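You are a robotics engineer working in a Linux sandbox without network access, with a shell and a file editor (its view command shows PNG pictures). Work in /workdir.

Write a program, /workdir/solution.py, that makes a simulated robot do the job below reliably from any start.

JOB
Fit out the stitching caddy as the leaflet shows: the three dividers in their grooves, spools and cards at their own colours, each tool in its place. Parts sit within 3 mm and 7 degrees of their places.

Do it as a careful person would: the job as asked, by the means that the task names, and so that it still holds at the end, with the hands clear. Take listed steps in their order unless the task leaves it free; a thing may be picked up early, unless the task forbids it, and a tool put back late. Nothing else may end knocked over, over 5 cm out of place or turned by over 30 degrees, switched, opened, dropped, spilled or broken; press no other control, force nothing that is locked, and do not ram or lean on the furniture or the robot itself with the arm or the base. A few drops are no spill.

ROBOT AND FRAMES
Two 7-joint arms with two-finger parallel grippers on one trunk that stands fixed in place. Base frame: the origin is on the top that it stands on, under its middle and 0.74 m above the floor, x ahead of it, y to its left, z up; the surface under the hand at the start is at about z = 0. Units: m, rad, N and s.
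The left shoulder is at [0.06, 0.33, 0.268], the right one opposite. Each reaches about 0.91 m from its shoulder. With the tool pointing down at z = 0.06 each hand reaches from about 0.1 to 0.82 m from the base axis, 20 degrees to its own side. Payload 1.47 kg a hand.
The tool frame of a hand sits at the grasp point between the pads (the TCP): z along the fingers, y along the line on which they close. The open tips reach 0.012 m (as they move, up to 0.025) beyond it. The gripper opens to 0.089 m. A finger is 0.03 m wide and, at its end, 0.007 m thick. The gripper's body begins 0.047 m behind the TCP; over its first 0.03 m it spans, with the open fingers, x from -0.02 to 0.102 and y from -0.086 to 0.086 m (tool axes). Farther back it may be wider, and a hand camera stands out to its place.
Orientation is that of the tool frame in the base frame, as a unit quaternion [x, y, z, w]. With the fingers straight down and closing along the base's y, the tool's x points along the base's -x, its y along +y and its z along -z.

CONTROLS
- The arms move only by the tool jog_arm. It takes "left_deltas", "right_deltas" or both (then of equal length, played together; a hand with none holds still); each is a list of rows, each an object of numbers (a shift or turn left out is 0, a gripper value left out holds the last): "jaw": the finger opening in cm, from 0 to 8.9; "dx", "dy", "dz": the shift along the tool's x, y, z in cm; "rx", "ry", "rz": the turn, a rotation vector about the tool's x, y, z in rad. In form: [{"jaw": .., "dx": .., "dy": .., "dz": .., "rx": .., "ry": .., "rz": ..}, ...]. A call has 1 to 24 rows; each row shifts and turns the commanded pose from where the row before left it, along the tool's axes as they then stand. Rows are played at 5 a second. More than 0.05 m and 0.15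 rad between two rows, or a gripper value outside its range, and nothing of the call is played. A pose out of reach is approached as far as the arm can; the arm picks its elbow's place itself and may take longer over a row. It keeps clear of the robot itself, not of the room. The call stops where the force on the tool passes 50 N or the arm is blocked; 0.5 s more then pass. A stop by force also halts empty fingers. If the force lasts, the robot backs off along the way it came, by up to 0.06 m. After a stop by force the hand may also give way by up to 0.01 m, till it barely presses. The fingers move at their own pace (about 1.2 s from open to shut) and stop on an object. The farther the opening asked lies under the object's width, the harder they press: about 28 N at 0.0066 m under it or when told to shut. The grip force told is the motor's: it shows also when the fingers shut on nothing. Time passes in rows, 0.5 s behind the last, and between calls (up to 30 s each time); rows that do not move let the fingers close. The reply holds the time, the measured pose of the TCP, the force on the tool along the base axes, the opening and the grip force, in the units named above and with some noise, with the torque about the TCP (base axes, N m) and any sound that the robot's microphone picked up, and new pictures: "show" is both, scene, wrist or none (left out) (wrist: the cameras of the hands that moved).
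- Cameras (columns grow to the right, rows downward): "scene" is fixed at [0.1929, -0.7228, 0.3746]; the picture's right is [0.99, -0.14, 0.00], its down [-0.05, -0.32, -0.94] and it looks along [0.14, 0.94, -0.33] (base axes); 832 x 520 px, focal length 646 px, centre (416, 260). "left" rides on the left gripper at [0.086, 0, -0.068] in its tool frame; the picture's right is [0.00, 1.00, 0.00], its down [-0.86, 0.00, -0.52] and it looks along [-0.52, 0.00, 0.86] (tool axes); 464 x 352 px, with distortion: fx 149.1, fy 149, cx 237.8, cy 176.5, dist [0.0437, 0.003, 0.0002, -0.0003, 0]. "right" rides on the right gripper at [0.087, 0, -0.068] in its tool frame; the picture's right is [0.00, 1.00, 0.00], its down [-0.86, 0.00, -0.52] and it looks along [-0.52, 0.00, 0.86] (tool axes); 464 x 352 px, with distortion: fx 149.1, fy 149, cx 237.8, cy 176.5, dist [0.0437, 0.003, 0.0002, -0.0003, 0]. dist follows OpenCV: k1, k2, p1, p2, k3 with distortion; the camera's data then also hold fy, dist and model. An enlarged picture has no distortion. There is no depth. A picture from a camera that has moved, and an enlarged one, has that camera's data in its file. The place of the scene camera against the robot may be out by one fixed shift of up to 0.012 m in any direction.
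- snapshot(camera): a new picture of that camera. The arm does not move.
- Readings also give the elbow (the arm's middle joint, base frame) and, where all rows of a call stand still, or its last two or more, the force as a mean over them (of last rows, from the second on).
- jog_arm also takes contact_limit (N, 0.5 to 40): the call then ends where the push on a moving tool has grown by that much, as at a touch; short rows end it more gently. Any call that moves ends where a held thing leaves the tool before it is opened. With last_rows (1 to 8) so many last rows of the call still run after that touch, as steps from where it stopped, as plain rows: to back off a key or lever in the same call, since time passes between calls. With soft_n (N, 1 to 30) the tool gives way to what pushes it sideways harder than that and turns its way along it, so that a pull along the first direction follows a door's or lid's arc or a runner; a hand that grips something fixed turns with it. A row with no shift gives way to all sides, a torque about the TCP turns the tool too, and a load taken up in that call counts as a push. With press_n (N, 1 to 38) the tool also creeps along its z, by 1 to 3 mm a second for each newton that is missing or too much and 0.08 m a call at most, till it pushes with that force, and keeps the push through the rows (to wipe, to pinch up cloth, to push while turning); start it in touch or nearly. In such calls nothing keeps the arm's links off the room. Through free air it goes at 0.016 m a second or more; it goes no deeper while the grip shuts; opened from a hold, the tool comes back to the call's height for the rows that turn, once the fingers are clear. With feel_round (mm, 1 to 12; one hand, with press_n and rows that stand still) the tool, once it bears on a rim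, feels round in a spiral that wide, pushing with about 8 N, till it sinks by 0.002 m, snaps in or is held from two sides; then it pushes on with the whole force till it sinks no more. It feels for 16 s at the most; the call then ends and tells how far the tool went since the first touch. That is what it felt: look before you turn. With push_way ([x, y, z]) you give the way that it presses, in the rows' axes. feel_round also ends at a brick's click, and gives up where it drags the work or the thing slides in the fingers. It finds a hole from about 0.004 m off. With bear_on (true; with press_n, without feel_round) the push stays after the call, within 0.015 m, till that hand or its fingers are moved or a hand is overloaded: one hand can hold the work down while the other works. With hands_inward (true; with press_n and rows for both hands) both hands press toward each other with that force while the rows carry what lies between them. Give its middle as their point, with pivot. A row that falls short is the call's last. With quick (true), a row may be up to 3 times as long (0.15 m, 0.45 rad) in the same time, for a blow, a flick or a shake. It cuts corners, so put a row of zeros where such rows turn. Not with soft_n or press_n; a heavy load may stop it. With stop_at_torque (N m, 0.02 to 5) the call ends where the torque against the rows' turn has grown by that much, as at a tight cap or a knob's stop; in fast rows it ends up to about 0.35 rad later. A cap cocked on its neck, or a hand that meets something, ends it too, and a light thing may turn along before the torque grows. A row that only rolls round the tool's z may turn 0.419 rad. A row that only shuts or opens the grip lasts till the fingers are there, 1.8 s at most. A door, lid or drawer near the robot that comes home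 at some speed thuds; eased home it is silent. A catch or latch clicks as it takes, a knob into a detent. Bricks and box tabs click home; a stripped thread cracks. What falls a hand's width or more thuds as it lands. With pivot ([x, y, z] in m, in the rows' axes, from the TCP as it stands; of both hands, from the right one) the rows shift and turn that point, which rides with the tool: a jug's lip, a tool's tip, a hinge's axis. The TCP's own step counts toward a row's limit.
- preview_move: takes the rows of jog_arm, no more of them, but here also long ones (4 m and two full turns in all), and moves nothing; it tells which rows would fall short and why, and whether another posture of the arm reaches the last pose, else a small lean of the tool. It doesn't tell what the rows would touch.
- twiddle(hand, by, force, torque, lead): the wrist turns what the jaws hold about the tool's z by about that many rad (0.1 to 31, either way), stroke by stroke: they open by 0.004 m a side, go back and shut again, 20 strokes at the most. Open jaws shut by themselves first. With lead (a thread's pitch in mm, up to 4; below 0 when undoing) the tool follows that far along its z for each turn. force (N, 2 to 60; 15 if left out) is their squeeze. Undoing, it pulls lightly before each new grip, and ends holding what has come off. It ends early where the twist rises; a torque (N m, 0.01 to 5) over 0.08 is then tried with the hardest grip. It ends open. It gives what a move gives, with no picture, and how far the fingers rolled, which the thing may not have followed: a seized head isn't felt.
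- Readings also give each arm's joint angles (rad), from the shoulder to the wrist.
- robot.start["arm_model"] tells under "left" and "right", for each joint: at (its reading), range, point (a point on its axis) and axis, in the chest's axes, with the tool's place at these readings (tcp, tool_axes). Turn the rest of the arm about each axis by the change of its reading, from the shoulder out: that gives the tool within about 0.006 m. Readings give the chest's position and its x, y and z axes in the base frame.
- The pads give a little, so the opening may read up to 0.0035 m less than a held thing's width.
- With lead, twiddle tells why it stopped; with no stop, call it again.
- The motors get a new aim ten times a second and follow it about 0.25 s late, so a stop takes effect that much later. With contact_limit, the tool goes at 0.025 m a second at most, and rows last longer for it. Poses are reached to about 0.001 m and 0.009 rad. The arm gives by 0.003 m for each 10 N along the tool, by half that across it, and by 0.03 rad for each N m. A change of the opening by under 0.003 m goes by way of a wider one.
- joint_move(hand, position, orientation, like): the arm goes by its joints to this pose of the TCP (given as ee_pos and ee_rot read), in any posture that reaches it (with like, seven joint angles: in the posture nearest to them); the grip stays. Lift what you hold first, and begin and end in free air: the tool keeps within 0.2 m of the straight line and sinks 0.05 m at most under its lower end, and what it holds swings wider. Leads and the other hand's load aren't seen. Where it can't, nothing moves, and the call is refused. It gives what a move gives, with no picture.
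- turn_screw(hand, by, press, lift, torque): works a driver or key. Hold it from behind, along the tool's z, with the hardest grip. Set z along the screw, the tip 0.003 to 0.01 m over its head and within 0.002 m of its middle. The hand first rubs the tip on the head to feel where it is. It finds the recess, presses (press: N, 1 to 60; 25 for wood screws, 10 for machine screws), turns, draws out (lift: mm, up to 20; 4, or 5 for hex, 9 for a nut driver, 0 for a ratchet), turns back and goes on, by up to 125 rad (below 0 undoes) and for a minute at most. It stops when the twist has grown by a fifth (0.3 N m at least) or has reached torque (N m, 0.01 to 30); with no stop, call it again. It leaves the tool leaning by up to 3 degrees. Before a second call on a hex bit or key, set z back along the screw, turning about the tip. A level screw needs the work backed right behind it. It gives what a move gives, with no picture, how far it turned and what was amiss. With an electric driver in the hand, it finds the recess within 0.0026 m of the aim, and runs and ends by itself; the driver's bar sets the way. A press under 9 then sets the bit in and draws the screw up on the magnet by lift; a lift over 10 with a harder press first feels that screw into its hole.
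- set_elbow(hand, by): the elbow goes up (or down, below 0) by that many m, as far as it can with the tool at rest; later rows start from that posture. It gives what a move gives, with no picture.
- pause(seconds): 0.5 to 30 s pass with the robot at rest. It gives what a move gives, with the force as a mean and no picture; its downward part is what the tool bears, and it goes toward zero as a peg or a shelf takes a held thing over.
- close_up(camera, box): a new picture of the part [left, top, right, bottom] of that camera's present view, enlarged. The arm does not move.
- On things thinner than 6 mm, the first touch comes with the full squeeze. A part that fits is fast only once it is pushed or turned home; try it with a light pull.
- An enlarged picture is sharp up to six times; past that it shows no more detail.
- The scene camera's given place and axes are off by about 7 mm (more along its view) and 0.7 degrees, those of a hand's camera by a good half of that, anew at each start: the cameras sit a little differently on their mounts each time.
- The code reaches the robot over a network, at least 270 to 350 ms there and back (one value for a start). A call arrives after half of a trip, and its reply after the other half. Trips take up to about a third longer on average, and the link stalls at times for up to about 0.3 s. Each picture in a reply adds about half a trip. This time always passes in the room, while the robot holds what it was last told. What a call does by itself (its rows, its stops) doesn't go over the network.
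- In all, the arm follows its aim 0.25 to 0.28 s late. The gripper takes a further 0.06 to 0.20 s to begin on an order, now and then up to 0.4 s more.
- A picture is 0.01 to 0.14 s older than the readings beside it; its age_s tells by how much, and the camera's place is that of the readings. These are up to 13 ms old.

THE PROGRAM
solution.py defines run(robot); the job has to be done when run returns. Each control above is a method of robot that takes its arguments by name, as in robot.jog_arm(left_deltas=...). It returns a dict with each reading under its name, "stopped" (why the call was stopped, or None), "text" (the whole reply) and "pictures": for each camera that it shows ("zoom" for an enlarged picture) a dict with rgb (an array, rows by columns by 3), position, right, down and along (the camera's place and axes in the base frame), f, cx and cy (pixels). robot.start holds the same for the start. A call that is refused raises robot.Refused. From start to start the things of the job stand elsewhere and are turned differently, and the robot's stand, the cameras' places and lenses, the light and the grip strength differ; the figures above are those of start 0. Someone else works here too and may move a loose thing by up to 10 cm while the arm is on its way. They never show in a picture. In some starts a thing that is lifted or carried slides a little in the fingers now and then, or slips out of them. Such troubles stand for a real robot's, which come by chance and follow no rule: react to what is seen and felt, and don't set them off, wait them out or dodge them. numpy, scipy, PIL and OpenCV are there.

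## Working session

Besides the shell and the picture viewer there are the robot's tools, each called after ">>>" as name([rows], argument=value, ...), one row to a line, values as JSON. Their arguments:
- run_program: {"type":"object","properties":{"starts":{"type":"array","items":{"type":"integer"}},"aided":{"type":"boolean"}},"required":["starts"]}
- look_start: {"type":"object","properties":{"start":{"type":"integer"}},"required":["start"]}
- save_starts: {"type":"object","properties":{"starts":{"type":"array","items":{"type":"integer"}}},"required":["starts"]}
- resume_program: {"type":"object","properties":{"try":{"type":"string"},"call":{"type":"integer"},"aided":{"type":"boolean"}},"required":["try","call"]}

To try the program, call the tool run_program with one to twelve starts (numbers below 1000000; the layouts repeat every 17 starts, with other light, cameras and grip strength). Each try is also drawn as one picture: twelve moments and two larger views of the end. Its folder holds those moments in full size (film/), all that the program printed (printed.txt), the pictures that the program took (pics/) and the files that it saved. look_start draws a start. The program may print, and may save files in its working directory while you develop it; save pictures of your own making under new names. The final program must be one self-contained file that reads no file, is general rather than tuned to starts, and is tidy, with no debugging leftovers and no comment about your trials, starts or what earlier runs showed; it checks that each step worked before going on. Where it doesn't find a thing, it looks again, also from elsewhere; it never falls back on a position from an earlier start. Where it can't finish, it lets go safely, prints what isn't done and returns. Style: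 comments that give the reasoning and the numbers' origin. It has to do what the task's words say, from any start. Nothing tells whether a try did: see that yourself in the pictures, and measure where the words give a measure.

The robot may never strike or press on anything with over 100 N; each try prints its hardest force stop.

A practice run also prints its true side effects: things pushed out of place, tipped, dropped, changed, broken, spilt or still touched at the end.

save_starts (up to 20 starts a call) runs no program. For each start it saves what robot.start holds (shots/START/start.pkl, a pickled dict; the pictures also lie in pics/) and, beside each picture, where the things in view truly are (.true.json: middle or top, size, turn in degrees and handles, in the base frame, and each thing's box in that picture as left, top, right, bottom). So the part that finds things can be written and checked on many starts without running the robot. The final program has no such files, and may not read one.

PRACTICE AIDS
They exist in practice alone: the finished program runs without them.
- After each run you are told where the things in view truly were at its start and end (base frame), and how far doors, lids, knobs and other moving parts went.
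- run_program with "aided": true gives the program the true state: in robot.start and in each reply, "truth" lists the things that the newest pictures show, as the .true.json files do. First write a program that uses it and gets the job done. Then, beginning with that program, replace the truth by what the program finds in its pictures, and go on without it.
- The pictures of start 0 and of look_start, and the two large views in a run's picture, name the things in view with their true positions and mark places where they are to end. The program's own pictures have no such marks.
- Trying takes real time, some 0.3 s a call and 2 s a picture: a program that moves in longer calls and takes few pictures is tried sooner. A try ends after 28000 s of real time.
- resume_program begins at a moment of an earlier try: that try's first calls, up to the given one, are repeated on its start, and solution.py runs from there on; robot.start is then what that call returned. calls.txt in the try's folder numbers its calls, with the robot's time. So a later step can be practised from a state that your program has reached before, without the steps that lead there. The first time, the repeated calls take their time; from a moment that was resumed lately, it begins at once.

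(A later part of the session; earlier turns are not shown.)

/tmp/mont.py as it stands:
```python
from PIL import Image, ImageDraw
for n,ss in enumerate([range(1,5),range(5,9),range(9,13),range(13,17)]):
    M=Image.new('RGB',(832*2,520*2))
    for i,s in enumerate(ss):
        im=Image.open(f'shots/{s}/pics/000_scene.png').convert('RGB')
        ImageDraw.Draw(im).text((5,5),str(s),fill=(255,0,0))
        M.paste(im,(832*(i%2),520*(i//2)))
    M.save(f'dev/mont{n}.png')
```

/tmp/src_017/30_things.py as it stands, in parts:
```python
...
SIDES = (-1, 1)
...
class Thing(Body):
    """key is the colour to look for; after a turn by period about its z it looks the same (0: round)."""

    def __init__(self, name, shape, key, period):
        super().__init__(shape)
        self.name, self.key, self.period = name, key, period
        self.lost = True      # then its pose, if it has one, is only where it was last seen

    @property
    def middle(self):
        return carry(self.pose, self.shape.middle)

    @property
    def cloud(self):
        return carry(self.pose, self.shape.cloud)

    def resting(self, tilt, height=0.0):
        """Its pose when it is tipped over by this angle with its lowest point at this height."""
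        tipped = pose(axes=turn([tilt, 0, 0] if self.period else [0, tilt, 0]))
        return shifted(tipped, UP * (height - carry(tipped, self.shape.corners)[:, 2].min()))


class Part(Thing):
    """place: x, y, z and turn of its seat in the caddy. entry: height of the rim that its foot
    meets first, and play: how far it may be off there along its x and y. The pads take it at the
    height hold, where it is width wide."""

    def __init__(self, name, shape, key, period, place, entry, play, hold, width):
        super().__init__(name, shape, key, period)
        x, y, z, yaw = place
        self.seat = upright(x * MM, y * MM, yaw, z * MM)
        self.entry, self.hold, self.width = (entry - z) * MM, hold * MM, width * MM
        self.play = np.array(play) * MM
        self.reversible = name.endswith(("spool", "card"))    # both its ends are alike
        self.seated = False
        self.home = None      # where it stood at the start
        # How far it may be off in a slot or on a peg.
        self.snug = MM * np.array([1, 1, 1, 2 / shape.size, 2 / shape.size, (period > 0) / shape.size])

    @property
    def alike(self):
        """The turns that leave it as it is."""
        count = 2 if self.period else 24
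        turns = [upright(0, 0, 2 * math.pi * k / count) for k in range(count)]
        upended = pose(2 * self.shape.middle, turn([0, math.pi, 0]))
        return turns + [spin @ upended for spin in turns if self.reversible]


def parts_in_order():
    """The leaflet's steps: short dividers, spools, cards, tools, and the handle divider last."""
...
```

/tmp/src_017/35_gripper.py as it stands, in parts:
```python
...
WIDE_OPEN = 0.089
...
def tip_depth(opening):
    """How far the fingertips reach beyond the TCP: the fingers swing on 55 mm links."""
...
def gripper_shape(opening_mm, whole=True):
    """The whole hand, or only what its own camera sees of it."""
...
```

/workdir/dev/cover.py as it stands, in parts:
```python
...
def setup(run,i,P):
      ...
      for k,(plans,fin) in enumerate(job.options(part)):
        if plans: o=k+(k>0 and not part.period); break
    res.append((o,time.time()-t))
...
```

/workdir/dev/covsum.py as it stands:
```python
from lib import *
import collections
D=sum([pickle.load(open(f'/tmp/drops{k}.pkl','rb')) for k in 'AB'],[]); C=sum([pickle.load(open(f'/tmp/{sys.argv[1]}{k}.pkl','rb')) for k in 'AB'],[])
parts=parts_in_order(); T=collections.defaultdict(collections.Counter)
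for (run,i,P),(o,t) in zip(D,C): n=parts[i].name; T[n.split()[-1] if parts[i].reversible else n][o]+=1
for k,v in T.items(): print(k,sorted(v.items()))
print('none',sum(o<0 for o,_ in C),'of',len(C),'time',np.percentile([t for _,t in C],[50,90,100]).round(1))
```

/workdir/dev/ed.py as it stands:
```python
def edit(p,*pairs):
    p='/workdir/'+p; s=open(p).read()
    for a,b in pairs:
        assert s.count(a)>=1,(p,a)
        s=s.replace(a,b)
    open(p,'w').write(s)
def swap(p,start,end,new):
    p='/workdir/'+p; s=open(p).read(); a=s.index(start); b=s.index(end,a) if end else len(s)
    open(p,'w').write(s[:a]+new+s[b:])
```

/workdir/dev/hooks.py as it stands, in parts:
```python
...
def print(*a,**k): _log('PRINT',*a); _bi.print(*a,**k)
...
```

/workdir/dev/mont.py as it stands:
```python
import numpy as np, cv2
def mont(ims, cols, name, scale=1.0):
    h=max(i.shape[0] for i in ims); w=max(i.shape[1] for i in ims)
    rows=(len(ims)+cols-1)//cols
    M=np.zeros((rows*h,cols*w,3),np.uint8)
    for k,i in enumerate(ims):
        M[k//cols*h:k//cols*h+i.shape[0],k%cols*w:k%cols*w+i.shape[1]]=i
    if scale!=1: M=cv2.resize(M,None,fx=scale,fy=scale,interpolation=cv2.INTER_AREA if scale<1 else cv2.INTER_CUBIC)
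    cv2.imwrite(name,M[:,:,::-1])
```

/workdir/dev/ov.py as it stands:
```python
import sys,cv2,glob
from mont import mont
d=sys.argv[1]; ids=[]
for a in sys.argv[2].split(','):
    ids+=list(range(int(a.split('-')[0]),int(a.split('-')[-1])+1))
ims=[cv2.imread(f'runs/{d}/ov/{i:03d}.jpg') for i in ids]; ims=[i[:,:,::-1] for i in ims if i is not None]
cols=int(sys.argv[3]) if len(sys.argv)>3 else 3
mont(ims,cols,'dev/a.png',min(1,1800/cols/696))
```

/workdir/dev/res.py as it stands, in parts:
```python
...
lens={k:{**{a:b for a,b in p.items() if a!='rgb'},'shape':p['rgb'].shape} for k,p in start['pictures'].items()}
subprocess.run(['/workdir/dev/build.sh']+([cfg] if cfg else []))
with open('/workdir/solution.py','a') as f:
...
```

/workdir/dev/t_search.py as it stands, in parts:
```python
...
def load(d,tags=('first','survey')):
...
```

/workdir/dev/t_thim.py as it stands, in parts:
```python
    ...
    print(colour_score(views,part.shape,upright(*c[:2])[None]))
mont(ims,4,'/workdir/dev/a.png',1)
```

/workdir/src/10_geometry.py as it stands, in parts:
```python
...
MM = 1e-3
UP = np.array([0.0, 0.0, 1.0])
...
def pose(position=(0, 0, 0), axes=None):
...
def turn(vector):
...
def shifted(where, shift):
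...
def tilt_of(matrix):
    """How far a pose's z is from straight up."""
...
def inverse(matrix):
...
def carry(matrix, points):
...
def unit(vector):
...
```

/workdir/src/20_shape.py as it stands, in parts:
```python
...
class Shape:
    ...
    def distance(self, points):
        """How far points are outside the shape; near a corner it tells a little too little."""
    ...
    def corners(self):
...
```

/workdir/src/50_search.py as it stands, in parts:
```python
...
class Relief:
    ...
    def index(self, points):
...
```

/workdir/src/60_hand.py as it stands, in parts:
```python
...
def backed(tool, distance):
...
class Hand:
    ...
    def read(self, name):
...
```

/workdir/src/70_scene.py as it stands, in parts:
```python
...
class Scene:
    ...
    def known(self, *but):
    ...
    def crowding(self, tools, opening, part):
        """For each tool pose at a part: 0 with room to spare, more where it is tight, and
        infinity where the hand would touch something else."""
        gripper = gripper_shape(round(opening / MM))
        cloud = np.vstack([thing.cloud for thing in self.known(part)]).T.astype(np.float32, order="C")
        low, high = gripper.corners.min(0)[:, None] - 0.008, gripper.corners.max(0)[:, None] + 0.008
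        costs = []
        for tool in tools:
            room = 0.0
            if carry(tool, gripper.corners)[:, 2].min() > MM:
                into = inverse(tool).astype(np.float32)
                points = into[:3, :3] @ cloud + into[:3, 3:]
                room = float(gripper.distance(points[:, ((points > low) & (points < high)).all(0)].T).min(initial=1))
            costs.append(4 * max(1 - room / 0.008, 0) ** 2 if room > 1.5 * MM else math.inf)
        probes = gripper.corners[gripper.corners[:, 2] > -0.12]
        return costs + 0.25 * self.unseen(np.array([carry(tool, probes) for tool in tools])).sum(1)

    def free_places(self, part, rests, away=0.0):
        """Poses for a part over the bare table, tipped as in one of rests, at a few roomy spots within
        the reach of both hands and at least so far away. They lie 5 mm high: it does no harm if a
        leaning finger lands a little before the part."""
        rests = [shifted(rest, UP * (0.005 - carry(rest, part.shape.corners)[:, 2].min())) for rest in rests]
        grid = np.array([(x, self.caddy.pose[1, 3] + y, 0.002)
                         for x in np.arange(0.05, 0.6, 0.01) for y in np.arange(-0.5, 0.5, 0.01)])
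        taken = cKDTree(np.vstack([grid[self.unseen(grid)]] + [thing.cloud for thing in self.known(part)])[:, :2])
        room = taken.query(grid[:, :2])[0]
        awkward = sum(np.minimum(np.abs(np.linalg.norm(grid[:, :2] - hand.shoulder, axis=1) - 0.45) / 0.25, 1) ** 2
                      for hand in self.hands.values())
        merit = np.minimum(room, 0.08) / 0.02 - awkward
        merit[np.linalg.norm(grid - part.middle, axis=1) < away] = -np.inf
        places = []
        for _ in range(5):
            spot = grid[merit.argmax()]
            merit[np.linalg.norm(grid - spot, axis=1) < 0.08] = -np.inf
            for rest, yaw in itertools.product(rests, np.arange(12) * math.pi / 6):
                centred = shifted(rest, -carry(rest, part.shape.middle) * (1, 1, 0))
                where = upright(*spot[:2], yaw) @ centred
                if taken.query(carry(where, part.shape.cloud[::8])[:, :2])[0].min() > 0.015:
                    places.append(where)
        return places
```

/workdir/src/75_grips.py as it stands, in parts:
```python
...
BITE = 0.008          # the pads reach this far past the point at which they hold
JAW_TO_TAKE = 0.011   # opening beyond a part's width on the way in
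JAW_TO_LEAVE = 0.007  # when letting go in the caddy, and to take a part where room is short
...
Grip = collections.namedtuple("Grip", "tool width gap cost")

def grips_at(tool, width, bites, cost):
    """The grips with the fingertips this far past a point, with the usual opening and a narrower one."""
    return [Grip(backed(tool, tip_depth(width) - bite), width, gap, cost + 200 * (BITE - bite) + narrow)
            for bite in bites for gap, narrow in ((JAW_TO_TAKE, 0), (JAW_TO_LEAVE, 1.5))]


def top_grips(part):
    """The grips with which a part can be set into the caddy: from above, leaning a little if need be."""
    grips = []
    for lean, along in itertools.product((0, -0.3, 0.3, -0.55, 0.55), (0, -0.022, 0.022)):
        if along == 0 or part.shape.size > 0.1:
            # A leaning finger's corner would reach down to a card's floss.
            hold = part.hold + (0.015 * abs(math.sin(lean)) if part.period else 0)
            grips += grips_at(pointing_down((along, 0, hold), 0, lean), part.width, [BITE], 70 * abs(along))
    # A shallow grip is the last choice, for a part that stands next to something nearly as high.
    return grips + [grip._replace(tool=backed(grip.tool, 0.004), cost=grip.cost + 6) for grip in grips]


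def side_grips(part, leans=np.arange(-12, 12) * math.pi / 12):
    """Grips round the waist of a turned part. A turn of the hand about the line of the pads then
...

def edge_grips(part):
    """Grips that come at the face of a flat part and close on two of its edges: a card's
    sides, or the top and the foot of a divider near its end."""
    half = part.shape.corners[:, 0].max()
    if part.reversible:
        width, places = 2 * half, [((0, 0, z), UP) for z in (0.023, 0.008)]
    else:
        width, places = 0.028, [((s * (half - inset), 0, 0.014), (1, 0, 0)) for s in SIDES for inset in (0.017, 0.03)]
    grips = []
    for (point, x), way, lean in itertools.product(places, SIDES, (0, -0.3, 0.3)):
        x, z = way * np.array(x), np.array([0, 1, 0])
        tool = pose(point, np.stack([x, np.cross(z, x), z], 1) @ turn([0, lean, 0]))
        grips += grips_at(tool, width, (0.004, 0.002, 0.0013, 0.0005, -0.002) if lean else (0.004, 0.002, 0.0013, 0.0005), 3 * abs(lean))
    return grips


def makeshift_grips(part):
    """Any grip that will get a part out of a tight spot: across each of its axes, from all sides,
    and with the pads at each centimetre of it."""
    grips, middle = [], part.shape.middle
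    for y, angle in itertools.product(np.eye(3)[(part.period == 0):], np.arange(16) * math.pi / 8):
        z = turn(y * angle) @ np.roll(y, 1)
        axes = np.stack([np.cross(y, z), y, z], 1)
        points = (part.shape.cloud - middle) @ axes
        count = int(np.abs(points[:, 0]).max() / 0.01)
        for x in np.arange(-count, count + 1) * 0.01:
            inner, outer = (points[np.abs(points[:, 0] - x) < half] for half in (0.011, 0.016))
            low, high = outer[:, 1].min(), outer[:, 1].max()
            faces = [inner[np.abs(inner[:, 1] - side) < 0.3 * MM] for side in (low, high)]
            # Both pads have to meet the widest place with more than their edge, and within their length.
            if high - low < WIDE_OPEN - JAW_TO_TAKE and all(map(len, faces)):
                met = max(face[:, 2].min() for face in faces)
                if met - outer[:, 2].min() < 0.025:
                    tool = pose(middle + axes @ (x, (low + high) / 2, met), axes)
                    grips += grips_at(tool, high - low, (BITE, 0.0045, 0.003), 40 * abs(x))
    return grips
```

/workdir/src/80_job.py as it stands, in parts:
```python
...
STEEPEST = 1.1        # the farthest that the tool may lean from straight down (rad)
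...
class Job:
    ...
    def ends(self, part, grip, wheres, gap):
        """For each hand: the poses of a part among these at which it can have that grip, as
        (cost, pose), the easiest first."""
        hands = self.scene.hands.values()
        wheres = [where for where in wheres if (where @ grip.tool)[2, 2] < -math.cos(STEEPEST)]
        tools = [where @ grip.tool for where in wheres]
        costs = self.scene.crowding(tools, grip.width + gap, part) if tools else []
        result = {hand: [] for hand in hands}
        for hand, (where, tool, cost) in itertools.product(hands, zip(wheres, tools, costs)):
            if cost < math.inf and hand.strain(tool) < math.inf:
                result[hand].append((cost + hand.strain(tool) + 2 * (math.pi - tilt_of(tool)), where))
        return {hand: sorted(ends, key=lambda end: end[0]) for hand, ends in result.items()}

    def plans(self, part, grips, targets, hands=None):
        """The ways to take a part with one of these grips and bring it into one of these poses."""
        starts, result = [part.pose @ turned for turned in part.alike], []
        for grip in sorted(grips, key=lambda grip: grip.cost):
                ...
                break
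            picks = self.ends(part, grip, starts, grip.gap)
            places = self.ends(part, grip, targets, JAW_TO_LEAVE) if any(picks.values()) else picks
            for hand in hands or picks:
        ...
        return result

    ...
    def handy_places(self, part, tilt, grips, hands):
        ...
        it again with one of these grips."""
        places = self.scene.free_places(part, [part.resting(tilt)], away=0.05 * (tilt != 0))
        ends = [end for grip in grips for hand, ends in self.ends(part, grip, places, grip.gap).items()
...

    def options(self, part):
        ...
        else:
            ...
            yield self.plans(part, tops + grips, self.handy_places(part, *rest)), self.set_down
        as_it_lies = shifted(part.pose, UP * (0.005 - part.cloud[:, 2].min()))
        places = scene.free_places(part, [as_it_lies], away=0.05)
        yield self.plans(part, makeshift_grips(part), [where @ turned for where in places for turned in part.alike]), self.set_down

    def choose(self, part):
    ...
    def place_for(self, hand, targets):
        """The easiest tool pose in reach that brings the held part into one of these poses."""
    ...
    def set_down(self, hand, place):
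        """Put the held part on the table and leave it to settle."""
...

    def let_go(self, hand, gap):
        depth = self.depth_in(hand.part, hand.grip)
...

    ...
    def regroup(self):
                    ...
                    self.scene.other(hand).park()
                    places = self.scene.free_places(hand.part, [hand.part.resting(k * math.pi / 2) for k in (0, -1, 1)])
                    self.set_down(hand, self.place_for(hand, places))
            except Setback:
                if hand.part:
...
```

```bash
cd /workdir; python3 - <<'EOF'
import sys; sys.path.insert(0,'/workdir/dev')
from ed import *
swap('src/30_things.py','    def resting(','\n\nclass Part','''    def tipped(self, angle):
        return pose(axes=turn([angle, 0, 0] if self.period else [0, angle, 0]))
''')
edit('src/80_job.py',
("part.resting(tilt)","part.tipped(tilt)"),
("""        as_it_lies = shifted(part.pose, UP * (0.005 - part.cloud[:, 2].min()))
        places = scene.free_places(part, [as_it_lies], away=0.05)
        yield self.plans(part, makeshift_grips(part), [where @ turned for where in places for turned in part.alike]), self.set_down
""","""        yield self.plans(part, makeshift_grips(part), part.pose @ part.alike), self.put_aside
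"""),
("""                    places = self.scene.free_places(hand.part, [hand.part.resting(k * math.pi / 2) for k in (0, -1, 1)])
                    self.set_down(hand, self.place_for(hand, places))
""","""                    self.put_aside(hand)
"""),
("""    def let_go(self, hand, gap):""","""    def put_aside(self, hand, _=None):
        \"\"\"Put the held part down in the open, tipped as it is.\"\"\"
        self.set_down(hand, self.place_for(hand, self.scene.free_places(hand.part, hand.part.pose, away=0.05)))

    def let_go(self, hand, gap):"""),
("free_places(part, [part.tipped(tilt)], away","free_places(part, part.tipped(tilt), away"))
swap('src/70_scene.py','    def free_places','        grid = np.array','''    def free_places(self, part, attitude, away):
        """Poses for a part over the bare table, tipped as in that pose, at a few roomy spots that both
        hands reach and that are at least so far away. They lie 5 mm high: it does no harm if a
        leaning finger lands a little before the part."""
        origin = [*carry(attitude, part.shape.middle)[:2], carry(attitude, part.shape.corners)[:, 2].min() - 0.005]
        centred = shifted(attitude, np.negative(origin))
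''')
edit('src/70_scene.py',("""            for rest, yaw in itertools.product(rests, np.arange(12) * math.pi / 6):
                centred = shifted(rest, -carry(rest, part.shape.middle) * (1, 1, 0))
""","""            for yaw in np.arange(12) * math.pi / 6:
"""))
EOF
cat > /tmp/t2.py <<'EOF'
import sys; sys.path.insert(0,'/workdir/dev')
from lib import *
for p in parts_in_order()[1:]:
    t=time.time(); g=makeshift_grips(p); print(p.name,len(g),len(top_grips(p)),len(side_grips(p)),collections.Counter(round(x.width*1000,1) for x in g).most_common(8),round(time.time()-t,1))
EOF
python3 /tmp/t2.py;  python3 dev/t_opt.py 018_start6 718 2; python3 dev/t_opt.py 018_start6 511 2
```

```text
short divider 1752 60 192 [(np.float64(5.9), 936), (np.float64(28.0), 816)] 0.1
blue spool 594 20 192 [(np.float64(29.8), 306), (np.float64(39.8), 288)] 0.2
green spool 594 20 192 [(np.float64(29.8), 306), (np.float64(39.8), 288)] 0.2
yellow spool 594 20 192 [(np.float64(29.8), 306), (np.float64(39.8), 288)] 0.2
red spool 594 20 192 [(np.float64(29.8), 306), (np.float64(39.8), 288)] 0.2
teal card 924 20 192 [(np.float64(7.6), 432), (np.float64(34.0), 276), (np.float64(46.0), 216)] 0.1
orange card 924 20 192 [(np.float64(7.6), 432), (np.float64(34.0), 276), (np.float64(46.0), 216)] 0.1
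purple card 924 20 192 [(np.float64(7.6), 432), (np.float64(34.0), 276), (np.float64(46.0), 216)] 0.1
pink card 924 20 192 [(np.float64(7.6), 432), (np.float64(34.0), 276), (np.float64(46.0), 216)] 0.1
thimble 276 20 192 [(np.float64(19.3), 180), (np.float64(21.6), 96)] 0.1
needle case 546 20 192 [(np.float64(17.7), 450), (np.float64(67.0), 96)] 0.1
pincushion 528 20 192 [(np.float64(48.0), 288), (np.float64(38.4), 162), (np.float64(37.8), 78)] 0.1
needle case 713 [0.349 0.184 0.009] [0.38 0.92 0.  ]
set_in 0 0.9s
set_down 16 0.6s
   left 5.61 g 1.6 pick [354. 195.  31.] [-0.43  0.32  1.61] [-0.19 -0.46 -0.87] place [448. 102.  51.] [-0.53  0.45  0.53] [ 0.87  0.   -0.5 ]
   left 5.61 g 1.6 pick [354. 195.  31.] [-0.43  0.32  1.61] [-0.19 -0.46 -0.87] place [448. 102.  51.] [-0.53  0.45  0.53] [ 0.87 -0.   -0.5 ]
set_down 48 0.4s
   right 0.12 g 0.0 pick [349. 184.  26.] [1.06 0.59 0.12] [ 0.  0. -1.] place [400.  52.  31.] [0.84 0.51 0.2 ] [ 0.  0. -1.]
   right 0.13 g 0.0 pick [349. 184.  26.] [1.06 0.59 0.12] [ 0.  0. -1.] place [250.  52.  31.] [ 1.11  0.43 -0.06] [ 0.  0. -1.]
put_aside 182 0.5s
   right 0.23 g 0.0 pick [349. 184.  27.] [1.06 0.59 0.12] [ 0.  0. -1.] place [349. 184.  27.] [1.06 0.59 0.12] [ 0.  0. -1.]
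   left 0.32 g 0.0 pick [349. 184.  27.] [-0.47  0.32 -1.49] [ 0.  0. -1.] place [349. 184.  27.] [-0.47  0.32 -1.49] [ 0.  0. -1.]
orange card 465 [0.28  0.146 0.023] [0. 0. 1.]
set_in 14 1.2s
   left 1.48 g 0.0 pick [285. 146.  64.] [-0.69  0.29  0.69] [-0.3  -0.   -0.96] place [228. 311.  72.] [-0.11  0.17  0.19] [-0.29 -0.02 -0.96]
   left 2.25 g 0.0 pick [288. 146.  66.] [-0.68  0.29  0.68] [-0.52 -0.   -0.85] place [232. 311.  74.] [-0.11  0.17  0.18] [-0.52 -0.04 -0.85]
hand_over 0 0.0s
set_down 72 0.4s
   left 0.06 g 0.0 pick [280. 146.  61.] [-0.7   0.29  0.7 ] [-0. -0. -1.] place [400.  52.  66.] [-0.69  0.44  0.16] [ 0.  0. -1.]
   left 0.06 g 0.0 pick [280. 146.  61.] [-0.7   0.29  0.7 ] [-0. -0. -1.] place [400.  52.  66.] [-0.69  0.44  0.16] [ 0.  0. -1.]
set_down 0 0.3s
put_aside 520 0.5s
   left 0.01 g 0.0 pick [280. 146.  50.] [-0.7   0.29  0.7 ] [-0. -0. -1.] place [280. 146.  50.] [-0.7   0.29  0.7 ] [-0. -0. -1.]
   left 0.01 g 0.0 pick [280. 146.  50.] [-0.7   0.29  0.7 ] [-0. -0. -1.] place [280. 146.  50.] [-0.7   0.29  0.7 ] [-0. -0. -1.]Traceback (most recent call last):
  File "/tmp/t2.py", line 4, in <module>
    t=time.time(); g=makeshift_grips(p); print(p.name,len(g),len(top_grips(p)),len(side_grips(p)),collections.Counter(round(x.width*1000,1) for x in g).most_common(8),round(time.time()-t,1))
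                     ~~~~~~~~~~~~~~~^^^
  File "/workdir/src/75_grips.py", line 71, in makeshift_grips
    low, high = outer[:, 1].min(), outer[:, 1].max()
                ~~~~~~~~~~~~~~~^^
    return umr_minimum(a, axis, None, out, keepdims, initial, where)
ValueError: zero-size array to reduction operation minimum which has no identity
```

```bash
cd /workdir; python3 - <<'EOF'
import sys; sys.path.insert(0,'/workdir/dev')
from ed import *
edit('src/75_grips.py',
("""        count = int(np.abs(points[:, 0]).max() / 0.01)
        for x in np.arange(-count, count + 1) * 0.01:
""","""        for x in np.unique(np.trunc(points[:, 0] / 0.01)) * 0.01:
"""))
edit('dev/cover.py',("o=k+(k>0 and not part.period)","o=k+(k>0 and not part.period)"))
EOF
python3 /tmp/t2.py | tail -1;  (time python3 dev/cover.py /tmp/dropsA.pkl /tmp/c1A.pkl) 2>&1 | grep -v '^$' & python3 dev/cover.py /tmp/dropsB.pkl /tmp/c1B.pkl; wait; python3 dev/covsum.py c1
```

```text
handle divider 2508 60 192 [(np.float64(5.9), 1608), (np.float64(75.5), 564), (np.float64(28.0), 336)] 0.1
Still running in the background as job /tmp/bash_jobs.1000/c0028c9fa647 (pid 5986).
```

```bash
cd /workdir; cat /tmp/bash_jobs.1000/c0028c9fa647/stdout; cat > dev/covpic.py <<'EOF'
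"""top views of the simulated drops that got option code argv[2]"""
from lib import *
tag,code=sys.argv[1],int(sys.argv[2]); D=sum([pickle.load(open(f'/tmp/drops{k}.pkl','rb')) for k in 'AB'],[]); C=sum([pickle.load(open(f'/tmp/{tag}{k}.pkl','rb')) for k in 'AB'],[])
sys.argv=['x','/tmp/dropsA.pkl']; from cover import setup
ims=[]
for n,((run,i,P),(o,t)) in enumerate(zip(D,C)):
    if o!=code: continue
    job,part=setup(run,i,P); im=np.full((300,300,3),235,np.uint8); c=part.middle
    hs=[(carry(t.pose,h),t is part) for t in job.scene.known() for h in t.shape.hulls]
    for h,me in sorted(hs,key=lambda e:e[0][:,2].max()+e[1]):
        px=((h[:,:2]-c[:2])[:,::-1]*-1700+150).round().astype(np.int32); g=int(max(0,220-h[:,2].max()*3500))
        cv2.fillConvexPoly(im,cv2.convexHull(px),(255,g,0) if me else (g,g,g))
    cv2.putText(im,f'{n} {part.name} {run[9:]}',(3,14),0,0.5,(0,0,255),1); cv2.putText(im,f'z{c[2]*1000:.0f} tilt{math.degrees(tilt_of(P)):.0f} ny{abs(P[2,1]):.2f}',(3,292),0,0.5,(0,0,255),1); im[:,-1]=0; im[-1]=0; ims.append(im)
mont(ims[:30],6,'dev/a.png',1)
EOF
python3 dev/covpic.py c1 -1
```

```text
handle divider 2508 60 192 [(np.float64(5.9), 1608), (np.float64(75.5), 564), (np.float64(28.0), 336)] 0.1
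real	14m57.159s
user	14m46.611s
sys	0m0.570s
short divider [(-1, 3), (0, 15), (1, 22), (3, 5), (4, 3)]
spool [(-1, 5), (0, 63), (2, 19), (3, 3), (4, 6)]
card [(-1, 9), (0, 11), (1, 72), (4, 4)]
thimble [(-1, 2), (0, 13), (2, 2), (3, 4)]
needle case [(-1, 1), (0, 15), (2, 6), (4, 2)]
pincushion [(-1, 2), (0, 3), (2, 2), (3, 1), (4, 1)]
handle divider [(-1, 3), (0, 10), (1, 7), (4, 4)]
none 25 of 318 time [ 2.3 13.2 96.2]
```

View /workdir/dev/a.png

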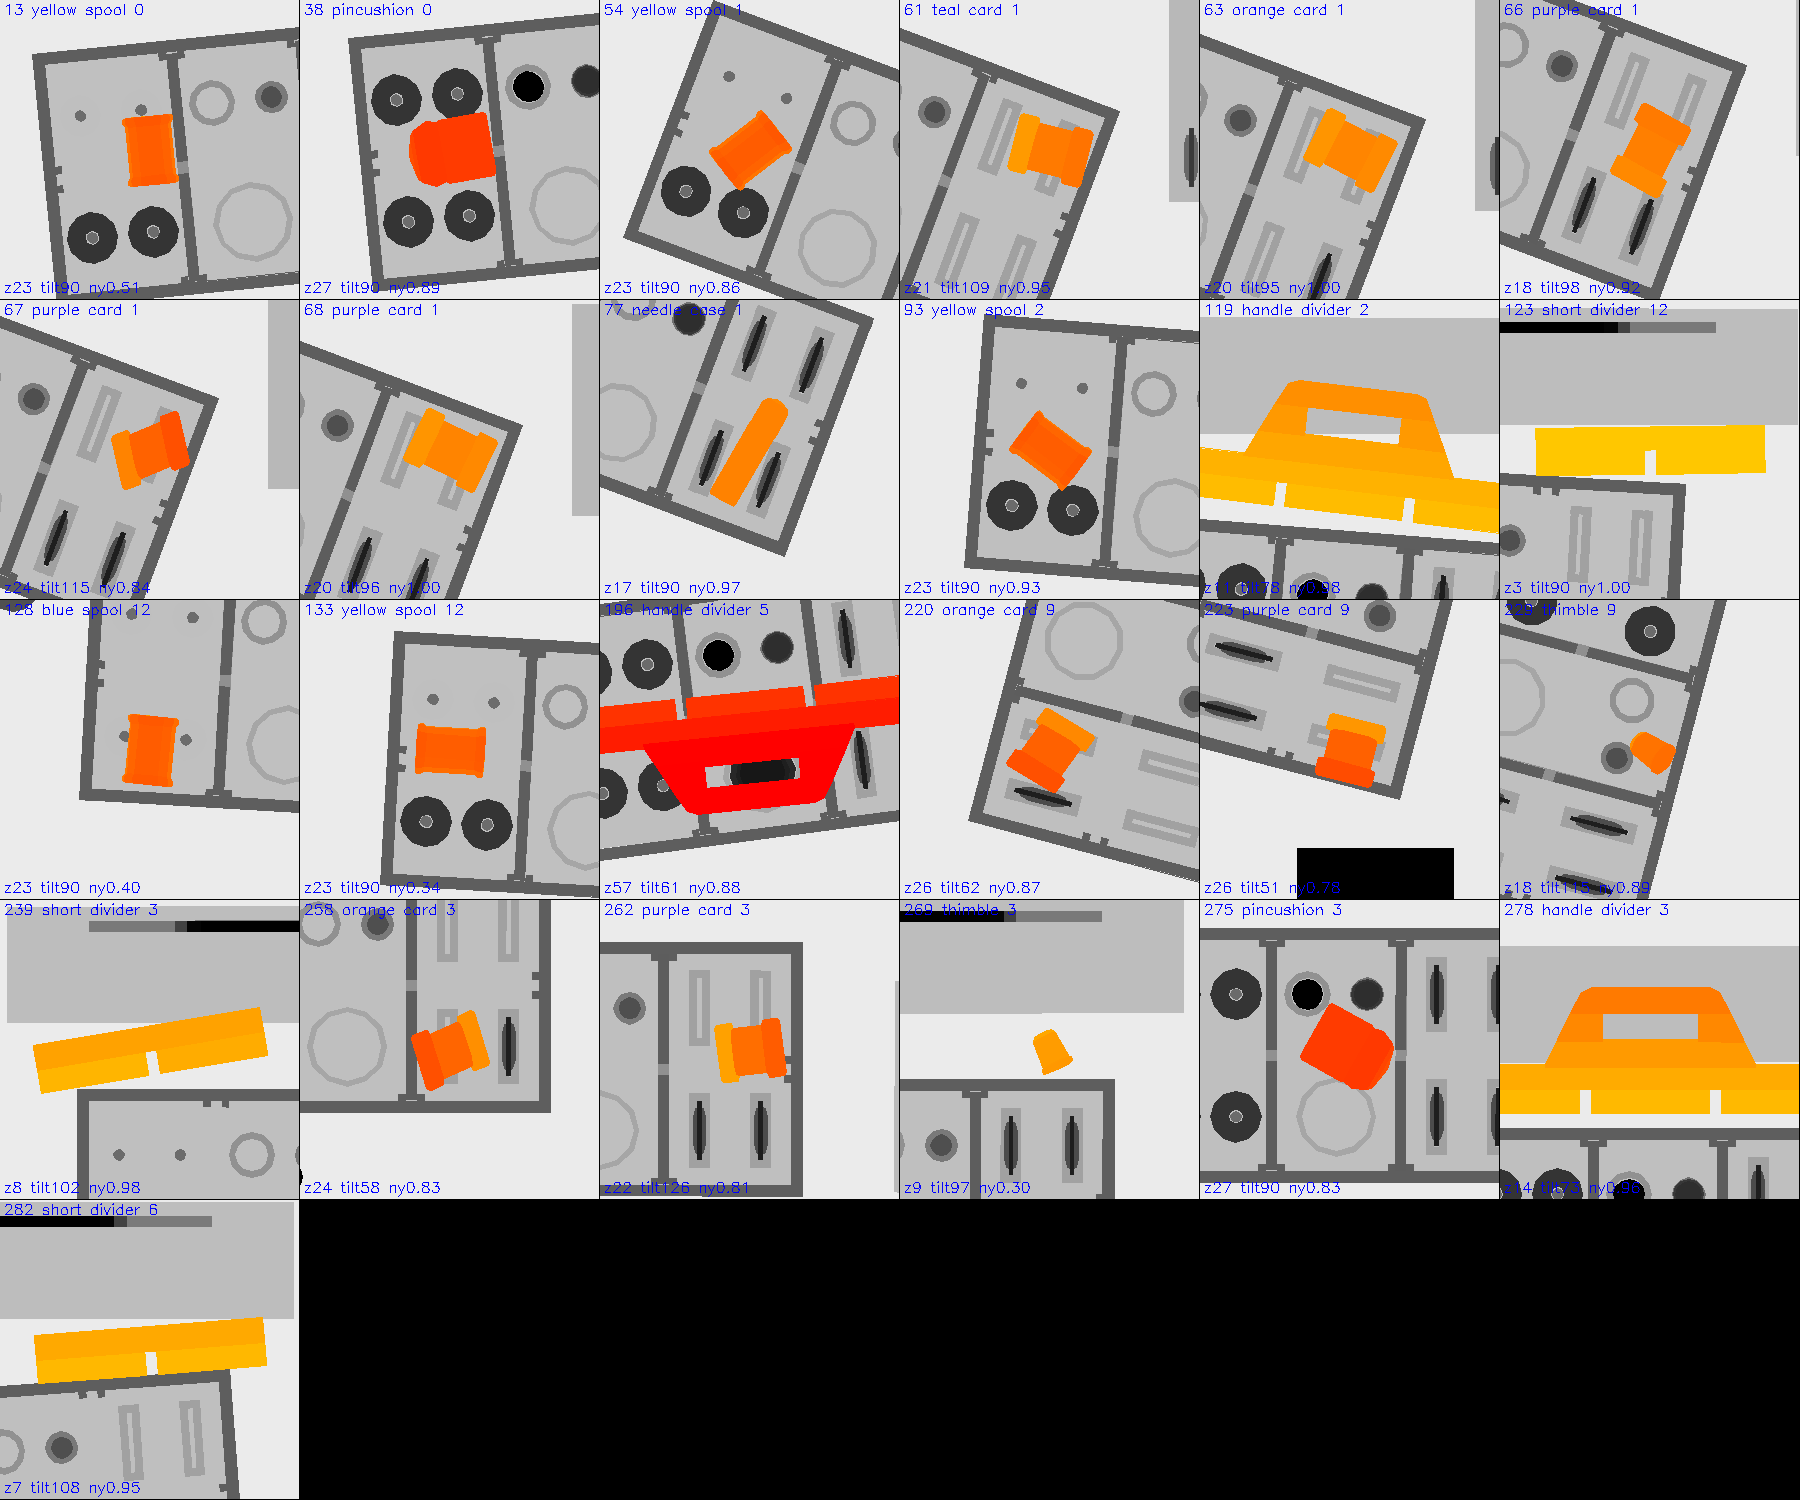

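```bash
cd /workdir; python3 - <<'EOF'
import sys; sys.path.insert(0,'/workdir/dev')
from ed import *
s=open('/workdir/src/75_grips.py').read()
s=s[:s.index('def makeshift_grips')]+'''def makeshift_grips(part):
    """Any grip that will get a part out of a tight spot: across each of its axes, from all sides, and
    with the pads at each centimetre of it. Each comes as a list, from roomy to barely enough."""
    x, y, z = np.eye(3)
    # On the edges of a flat part the hand may also lean sideways, away from a wall.
    edgeways = [unit(axis + lean * y) for axis in (x, z, -z) for lean in (0, -0.2, 0.2)]
    middle, families = part.shape.middle, []
    points = part.shape.cloud - middle
    # A finger fits through the hole in the handle, so the bar above it counts as a piece of its own.
    pieces = [points] + [points[(points[:, 2] > 0.023) & (np.abs(points[:, 0]) < 0.01)]] * (part.shape.size > 0.2)
    for piece, across, angle in itertools.product(pieces, [y, *(edgeways if part.period else (z, -z))], range(16)):
        along = turn(across * angle * math.pi / 8) @ unit(np.cross(across, np.roll(across.round(), 1)))
        axes = np.stack([np.cross(across, along), across, along], 1)
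        local = piece @ axes
        for offset in np.unique(np.trunc(local[:, 0] / 0.01)) * 0.01:
            inner, outer = (local[np.abs(local[:, 0] - offset) < half] for half in (0.011, 0.016))
            low, high = outer[:, 1].min(), outer[:, 1].max()
            # Both pads have to meet the widest place with more than their edge, and within their length.
            met = max(inner[np.abs(inner[:, 1] - side) < 0.3 * MM, 2].min(initial=1) for side in (low, high))
            tool = pose(middle + axes @ (offset, (low + high) / 2, met), axes)
            if met - outer[:, 2].min() < 0.025 and high - low < WIDE_OPEN - JAW_TO_TAKE:
                families.append(grips_at(tool, high - low, (BITE, 0.0045, 0.003), 40 * abs(offset), tightest=True))
    return families
'''
open('/workdir/src/75_grips.py','w').write(s)
swap('src/75_grips.py','def grips_at','\n\ndef top_grips','''def grips_at(tool, width, bites, cost, tightest=False):
    """The grips with the fingertips this far past a point, with the usual opening and narrower ones."""
    gaps = [(JAW_TO_TAKE, 0), (JAW_TO_LEAVE, 1.5)] + [(0.003, 4)] * tightest
    return [Grip(backed(tool, tip_depth(width) - bite), width, gap, cost + 200 * (BITE - bite) + narrow)
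            for bite in bites for gap, narrow in gaps]
''')
edit('src/80_job.py',
("""        yield self.plans(part, makeshift_grips(part), part.pose @ part.alike), self.put_aside
""","""        starts = part.pose @ part.alike
        grips = [grip for family in makeshift_grips(part)
                 if any(self.ends(part, family[-1], starts, family[-1].gap).values()) for grip in family]
        yield self.plans(part, grips, starts), self.put_aside
"""),
("places = self.ends(part, grip, targets, JAW_TO_LEAVE) if","places = self.ends(part, grip, targets, min(grip.gap, JAW_TO_LEAVE)) if"),
("""        wheres = [where for where in wheres if (where @ grip.tool)[2, 2] < -math.cos(STEEPEST)]
        tools = [where @ grip.tool for where in wheres]
""","""        wheres = [where for where in wheres if where[2] @ grip.tool[:, 2] < -math.cos(STEEPEST)]
        tools = [where @ grip.tool for where in wheres]
"""))
edit('src/70_scene.py',("if room > 1.5 * MM else math.inf","if room > MM else math.inf"))
edit('src/30_things.py',("""    @property
    def cloud(self):
        return carry(self.pose, self.shape.cloud)
""","""    @property
    def cloud(self):
        if self.placed[0] is not self.pose:
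            self.placed = self.pose, carry(self.pose, self.shape.cloud)
        return self.placed[1]
"""),("""only where it was last seen
""","""only where it was last seen
        self.placed = None, None
"""))
EOF
cat > /tmp/t2.py <<'EOF'
import sys; sys.path.insert(0,'/workdir/dev')
from lib import *
for p in [parts_in_order()[k] for k in (0,2,6,10,11,12,13)]:
    t=time.time(); g=makeshift_grips(p); print(p.name,len(g),[(float(a),b) for a,b in collections.Counter(round(x[0].width*1000) for x in g).most_common(14)],round(time.time()-t,1))
EOF
python3 /tmp/t2.py; (time python3 dev/cover.py /tmp/dropsA.pkl /tmp/c2A.pkl /tmp/c1A.pkl) 2>&1 | grep real & python3 dev/cover.py /tmp/dropsB.pkl /tmp/c2B.pkl /tmp/c1B.pkl; wait; python3 dev/covsum.py c2; python3 dev/covpic.py c2 -1
```

```text
real	0m11.466sTraceback (most recent call last):
  File "/tmp/t2.py", line 4, in <module>
    t=time.time(); g=makeshift_grips(p); print(p.name,len(g),[(float(a),b) for a,b in collections.Counter(round(x[0].width*1000) for x in g).most_common(14)],round(time.time()-t,1))
                     ~~~~~~~~~~~~~~~^^^
  File "/workdir/src/75_grips.py", line 70, in makeshift_grips
    pieces = [points] + [points[(points[:, 2] > 0.023) & (np.abs(points[:, 0]) < 0.01)]] * (part.shape.size > 0.2)
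                        ~~~~~~~~~~~~~~~~~~~~~~~~~~~~~~~~~~~~~~~~~~~~~~~~~~~~~~~~~~~~~~~~~^~~~~~~~~~~~~~~~~~~~~~~~~
TypeError: can't multiply sequence by non-int of type 'numpy.bool'
Traceback (most recent call last):
  File "/workdir/dev/cover.py", line 17, in <module>
    for k,(plans,fin) in enumerate(job.options(part)):
                         ~~~~~~~~~^^^^^^^^^^^^^^^^^^^
  File "/workdir/src/80_job.py", line 110, in options
    grips = [grip for family in makeshift_grips(part)
                                ~~~~~~~~~~~~~~~^^^^^^
  File "/workdir/src/75_grips.py", line 70, in makeshift_grips
    pieces = [points] + [points[(points[:, 2] > 0.023) & (np.abs(points[:, 0]) < 0.01)]] * (part.shape.size > 0.2)
                        ~~~~~~~~~~~~~~~~~~~~~~~~~~~~~~~~~~~~~~~~~~~~~~~~~~~~~~~~~~~~~~~~~^~~~~~~~~~~~~~~~~~~~~~~~~
TypeError: can't multiply sequence by non-int of type 'numpy.bool'
Traceback (most recent call last):
  File "/workdir/dev/covsum.py", line 3, in <module>
    D=sum([pickle.load(open(f'/tmp/drops{k}.pkl','rb')) for k in 'AB'],[]); C=sum([pickle.load(open(f'/tmp/{sys.argv[1]}{k}.pkl','rb')) for k in 'AB'],[])
                                                                                               ~~~~^^^^^^^^^^^^^^^^^^^^^^^^^^^^^^^^^^^
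FileNotFoundError: [Errno 2] No such file or directory: '/tmp/c2A.pkl'
Traceback (most recent call last):
  File "/workdir/dev/covpic.py", line 3, in <module>
    tag,code=sys.argv[1],int(sys.argv[2]); D=sum([pickle.load(open(f'/tmp/drops{k}.pkl','rb')) for k in 'AB'],[]); C=sum([pickle.load(open(f'/tmp/{tag}{k}.pkl','rb')) for k in 'AB'],[])
                                                                                                                                      ~~~~^^^^^^^^^^^^^^^^^^^^^^^^^^^
FileNotFoundError: [Errno 2] No such file or directory: '/tmp/c2A.pkl'
```

```bash
cd /workdir; python3 - <<'EOF'
import sys; sys.path.insert(0,'/workdir/dev')
from ed import *
s=open('/workdir/src/75_grips.py').read()
s=s[:s.index('def edge_grips')]+'''def facing(point, lengthwise, lean):
    """A tool pose that comes at the face of a flat part, with its x along one of the edges."""
    return pose(point, np.stack([lengthwise, np.cross((0, 1, 0), lengthwise), (0, 1, 0)], 1) @ turn([0, lean, 0]))


def edge_grips(part):
    """Grips on two edges of a flat part that leave its top free: on a card's sides, or on the top
    and the foot of a divider near its end. The part is thin, so the bites are finely stepped."""
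    half = part.shape.corners[:, 0].max()
    if part.reversible:
        width, lengthwise, points = 2 * half, UP, [(0, 0, z) for z in (0.023, 0.008)]
    else:
        width, lengthwise = 0.028, np.array([1, 0, 0])
        points = [(s * (half - inset), 0, 0.014) for s in SIDES for inset in (0.017, 0.03)]
    grips = []
    for point, way, lean in itertools.product(points, SIDES, (0, -0.3, 0.3)):
        bites = [0.004, 0.002, 0.0013, 0.0005] + [-0.002] * (lean != 0)
        grips += grips_at(facing(point, way * lengthwise, lean), width, bites, 3 * abs(lean))
    return grips


def holds_on(part):
    """Tool poses, with the widths there, at which the pads can close on a part: across each of its
    axes, from all sides, and at each centimetre of it."""
    x, y, z = np.eye(3)
    if part.name == "handle divider":    # a finger fits through its hole, under the bar
        yield from ((facing((0, -0.003, 0.0685), s * x, lean), 0.0141) for s in SIDES for lean in (0, -0.4, 0.4))
    # On the edges of a flat part the hand may also lean sideways, away from a wall.
    edgeways = [unit(axis + lean * y) for axis in (x, z, -z) for lean in (0, -0.2, 0.2)]
    for across, angle in itertools.product([y, *(edgeways if part.period else (z, -z))], np.arange(16) * math.pi / 8):
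        along = turn(across * angle) @ unit(np.cross(across, np.roll(across.round(), 1)))
        frame = pose(part.shape.middle, np.stack([np.cross(across, along), across, along], 1))
        points = carry(inverse(frame), part.shape.cloud)
        for offset in np.unique(np.trunc(points[:, 0] / 0.01)) * 0.01:
            inner, outer = (points[np.abs(points[:, 0] - offset) < half] for half in (0.011, 0.016))
            low, high = outer[:, 1].min(), outer[:, 1].max()
            # Both pads have to meet the widest place with more than their edge, and within their length.
            met = max(inner[np.abs(inner[:, 1] - side) < 0.3 * MM, 2].min(initial=1) for side in (low, high))
            if met - outer[:, 2].min() < 0.025 and high - low < WIDE_OPEN - JAW_TO_TAKE:
                yield frame @ pose((offset, (low + high) / 2, met)), high - low


def makeshift_grips(part):
    """Any grip that will get a part out of a tight spot. Those of one hold come as a list, from roomy
    to barely enough."""
    for tool, width in holds_on(part):
        grips = grips_at(tool, width, (BITE, 0.0045, 0.003), 40 * math.dist(tool[:3, 3], part.shape.middle), True)
        gripper = gripper_shape(round((width + JAW_TO_TAKE) / MM))
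        if gripper.distance(carry(inverse(grips[0].tool), part.shape.cloud)).min() > MM:
            yield grips
'''
open('/workdir/src/75_grips.py','w').write(s)
EOF
sed -i 's/g=makeshift_grips(p)/g=list(makeshift_grips(p))/' /tmp/t2.py
python3 /tmp/t2.py; (time python3 dev/cover.py /tmp/dropsA.pkl /tmp/c2A.pkl /tmp/c1A.pkl) 2>&1 | grep real & python3 dev/cover.py /tmp/dropsB.pkl /tmp/c2B.pkl /tmp/c1B.pkl; wait; python3 dev/covsum.py c2; python3 dev/covpic.py c2 -1
```

```text
short divider 956 [(29.0, 532), (28.0, 268), (6.0, 156)] 0.6
blue spool 147 [(40.0, 96), (30.0, 51)] 0.2
teal card 450 [(46.0, 232), (34.0, 146), (8.0, 72)] 0.3
thimble 62 [(22.0, 32), (19.0, 30)] 0.1
needle case 105 [(18.0, 73), (67.0, 32)] 0.1
pincushion 136 [(48.0, 96), (38.0, 40)] 0.2
handle divider 958 [(6.0, 248), (75.0, 236), (29.0, 216), (76.0, 152), (28.0, 104), (14.0, 2)] 0.8
real	2m44.496s
short divider [(-1, 3), (0, 15), (1, 22), (3, 5), (4, 3)]
spool [(-1, 4), (0, 63), (2, 19), (3, 3), (4, 7)]
card [(-1, 8), (0, 11), (1, 73), (4, 4)]
thimble [(-1, 2), (0, 13), (2, 2), (3, 4)]
needle case [(-1, 1), (0, 15), (2, 6), (4, 2)]
pincushion [(-1, 2), (0, 3), (2, 2), (3, 1), (4, 1)]
handle divider [(0, 10), (1, 7), (4, 7)]
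none 20 of 318 time [ 2.3 10.8 96.2]
```

View /workdir/dev/a.png

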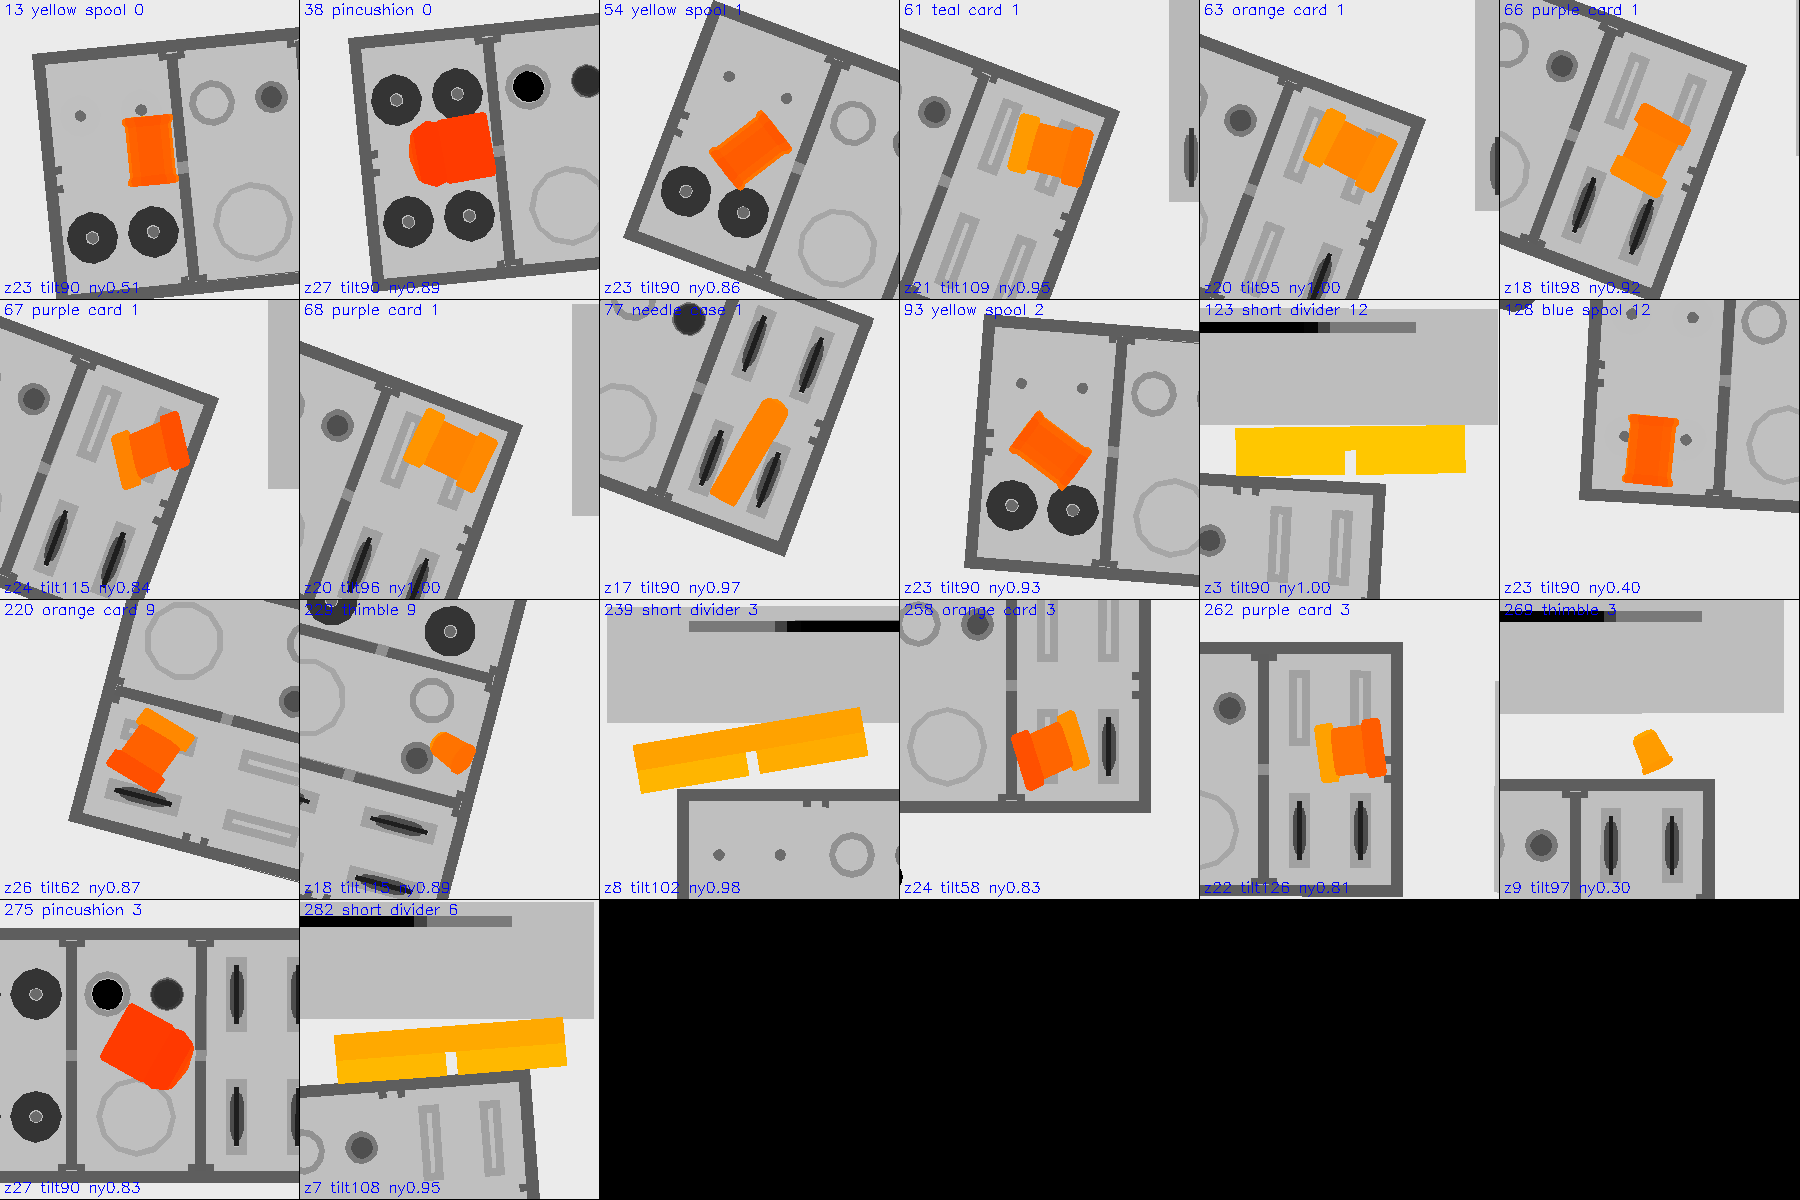

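```bash
cd /workdir; ls runs/*/pics | head -20; ls dev/*.png | head -40; python3 dev/ov.py 018_start3 165-170 3
```

```text
runs/002_start1/pics:
000_scene.png

runs/003_start0/pics:
001_zoom.png
003_zoom.png
004_zoom.png
005_zoom.png
006_zoom.png
007_zoom.png
008_zoom.png
011_zoom.png

runs/010_start0/pics:
000_left.json
000_left.png
000_right.json
000_right.png
000_scene.json
000_scene.png
dev/a.png
dev/b.png
dev/c.png
dev/d.png
dev/mont0.png
dev/mont1.png
dev/mont2.png
dev/mont3.png
```

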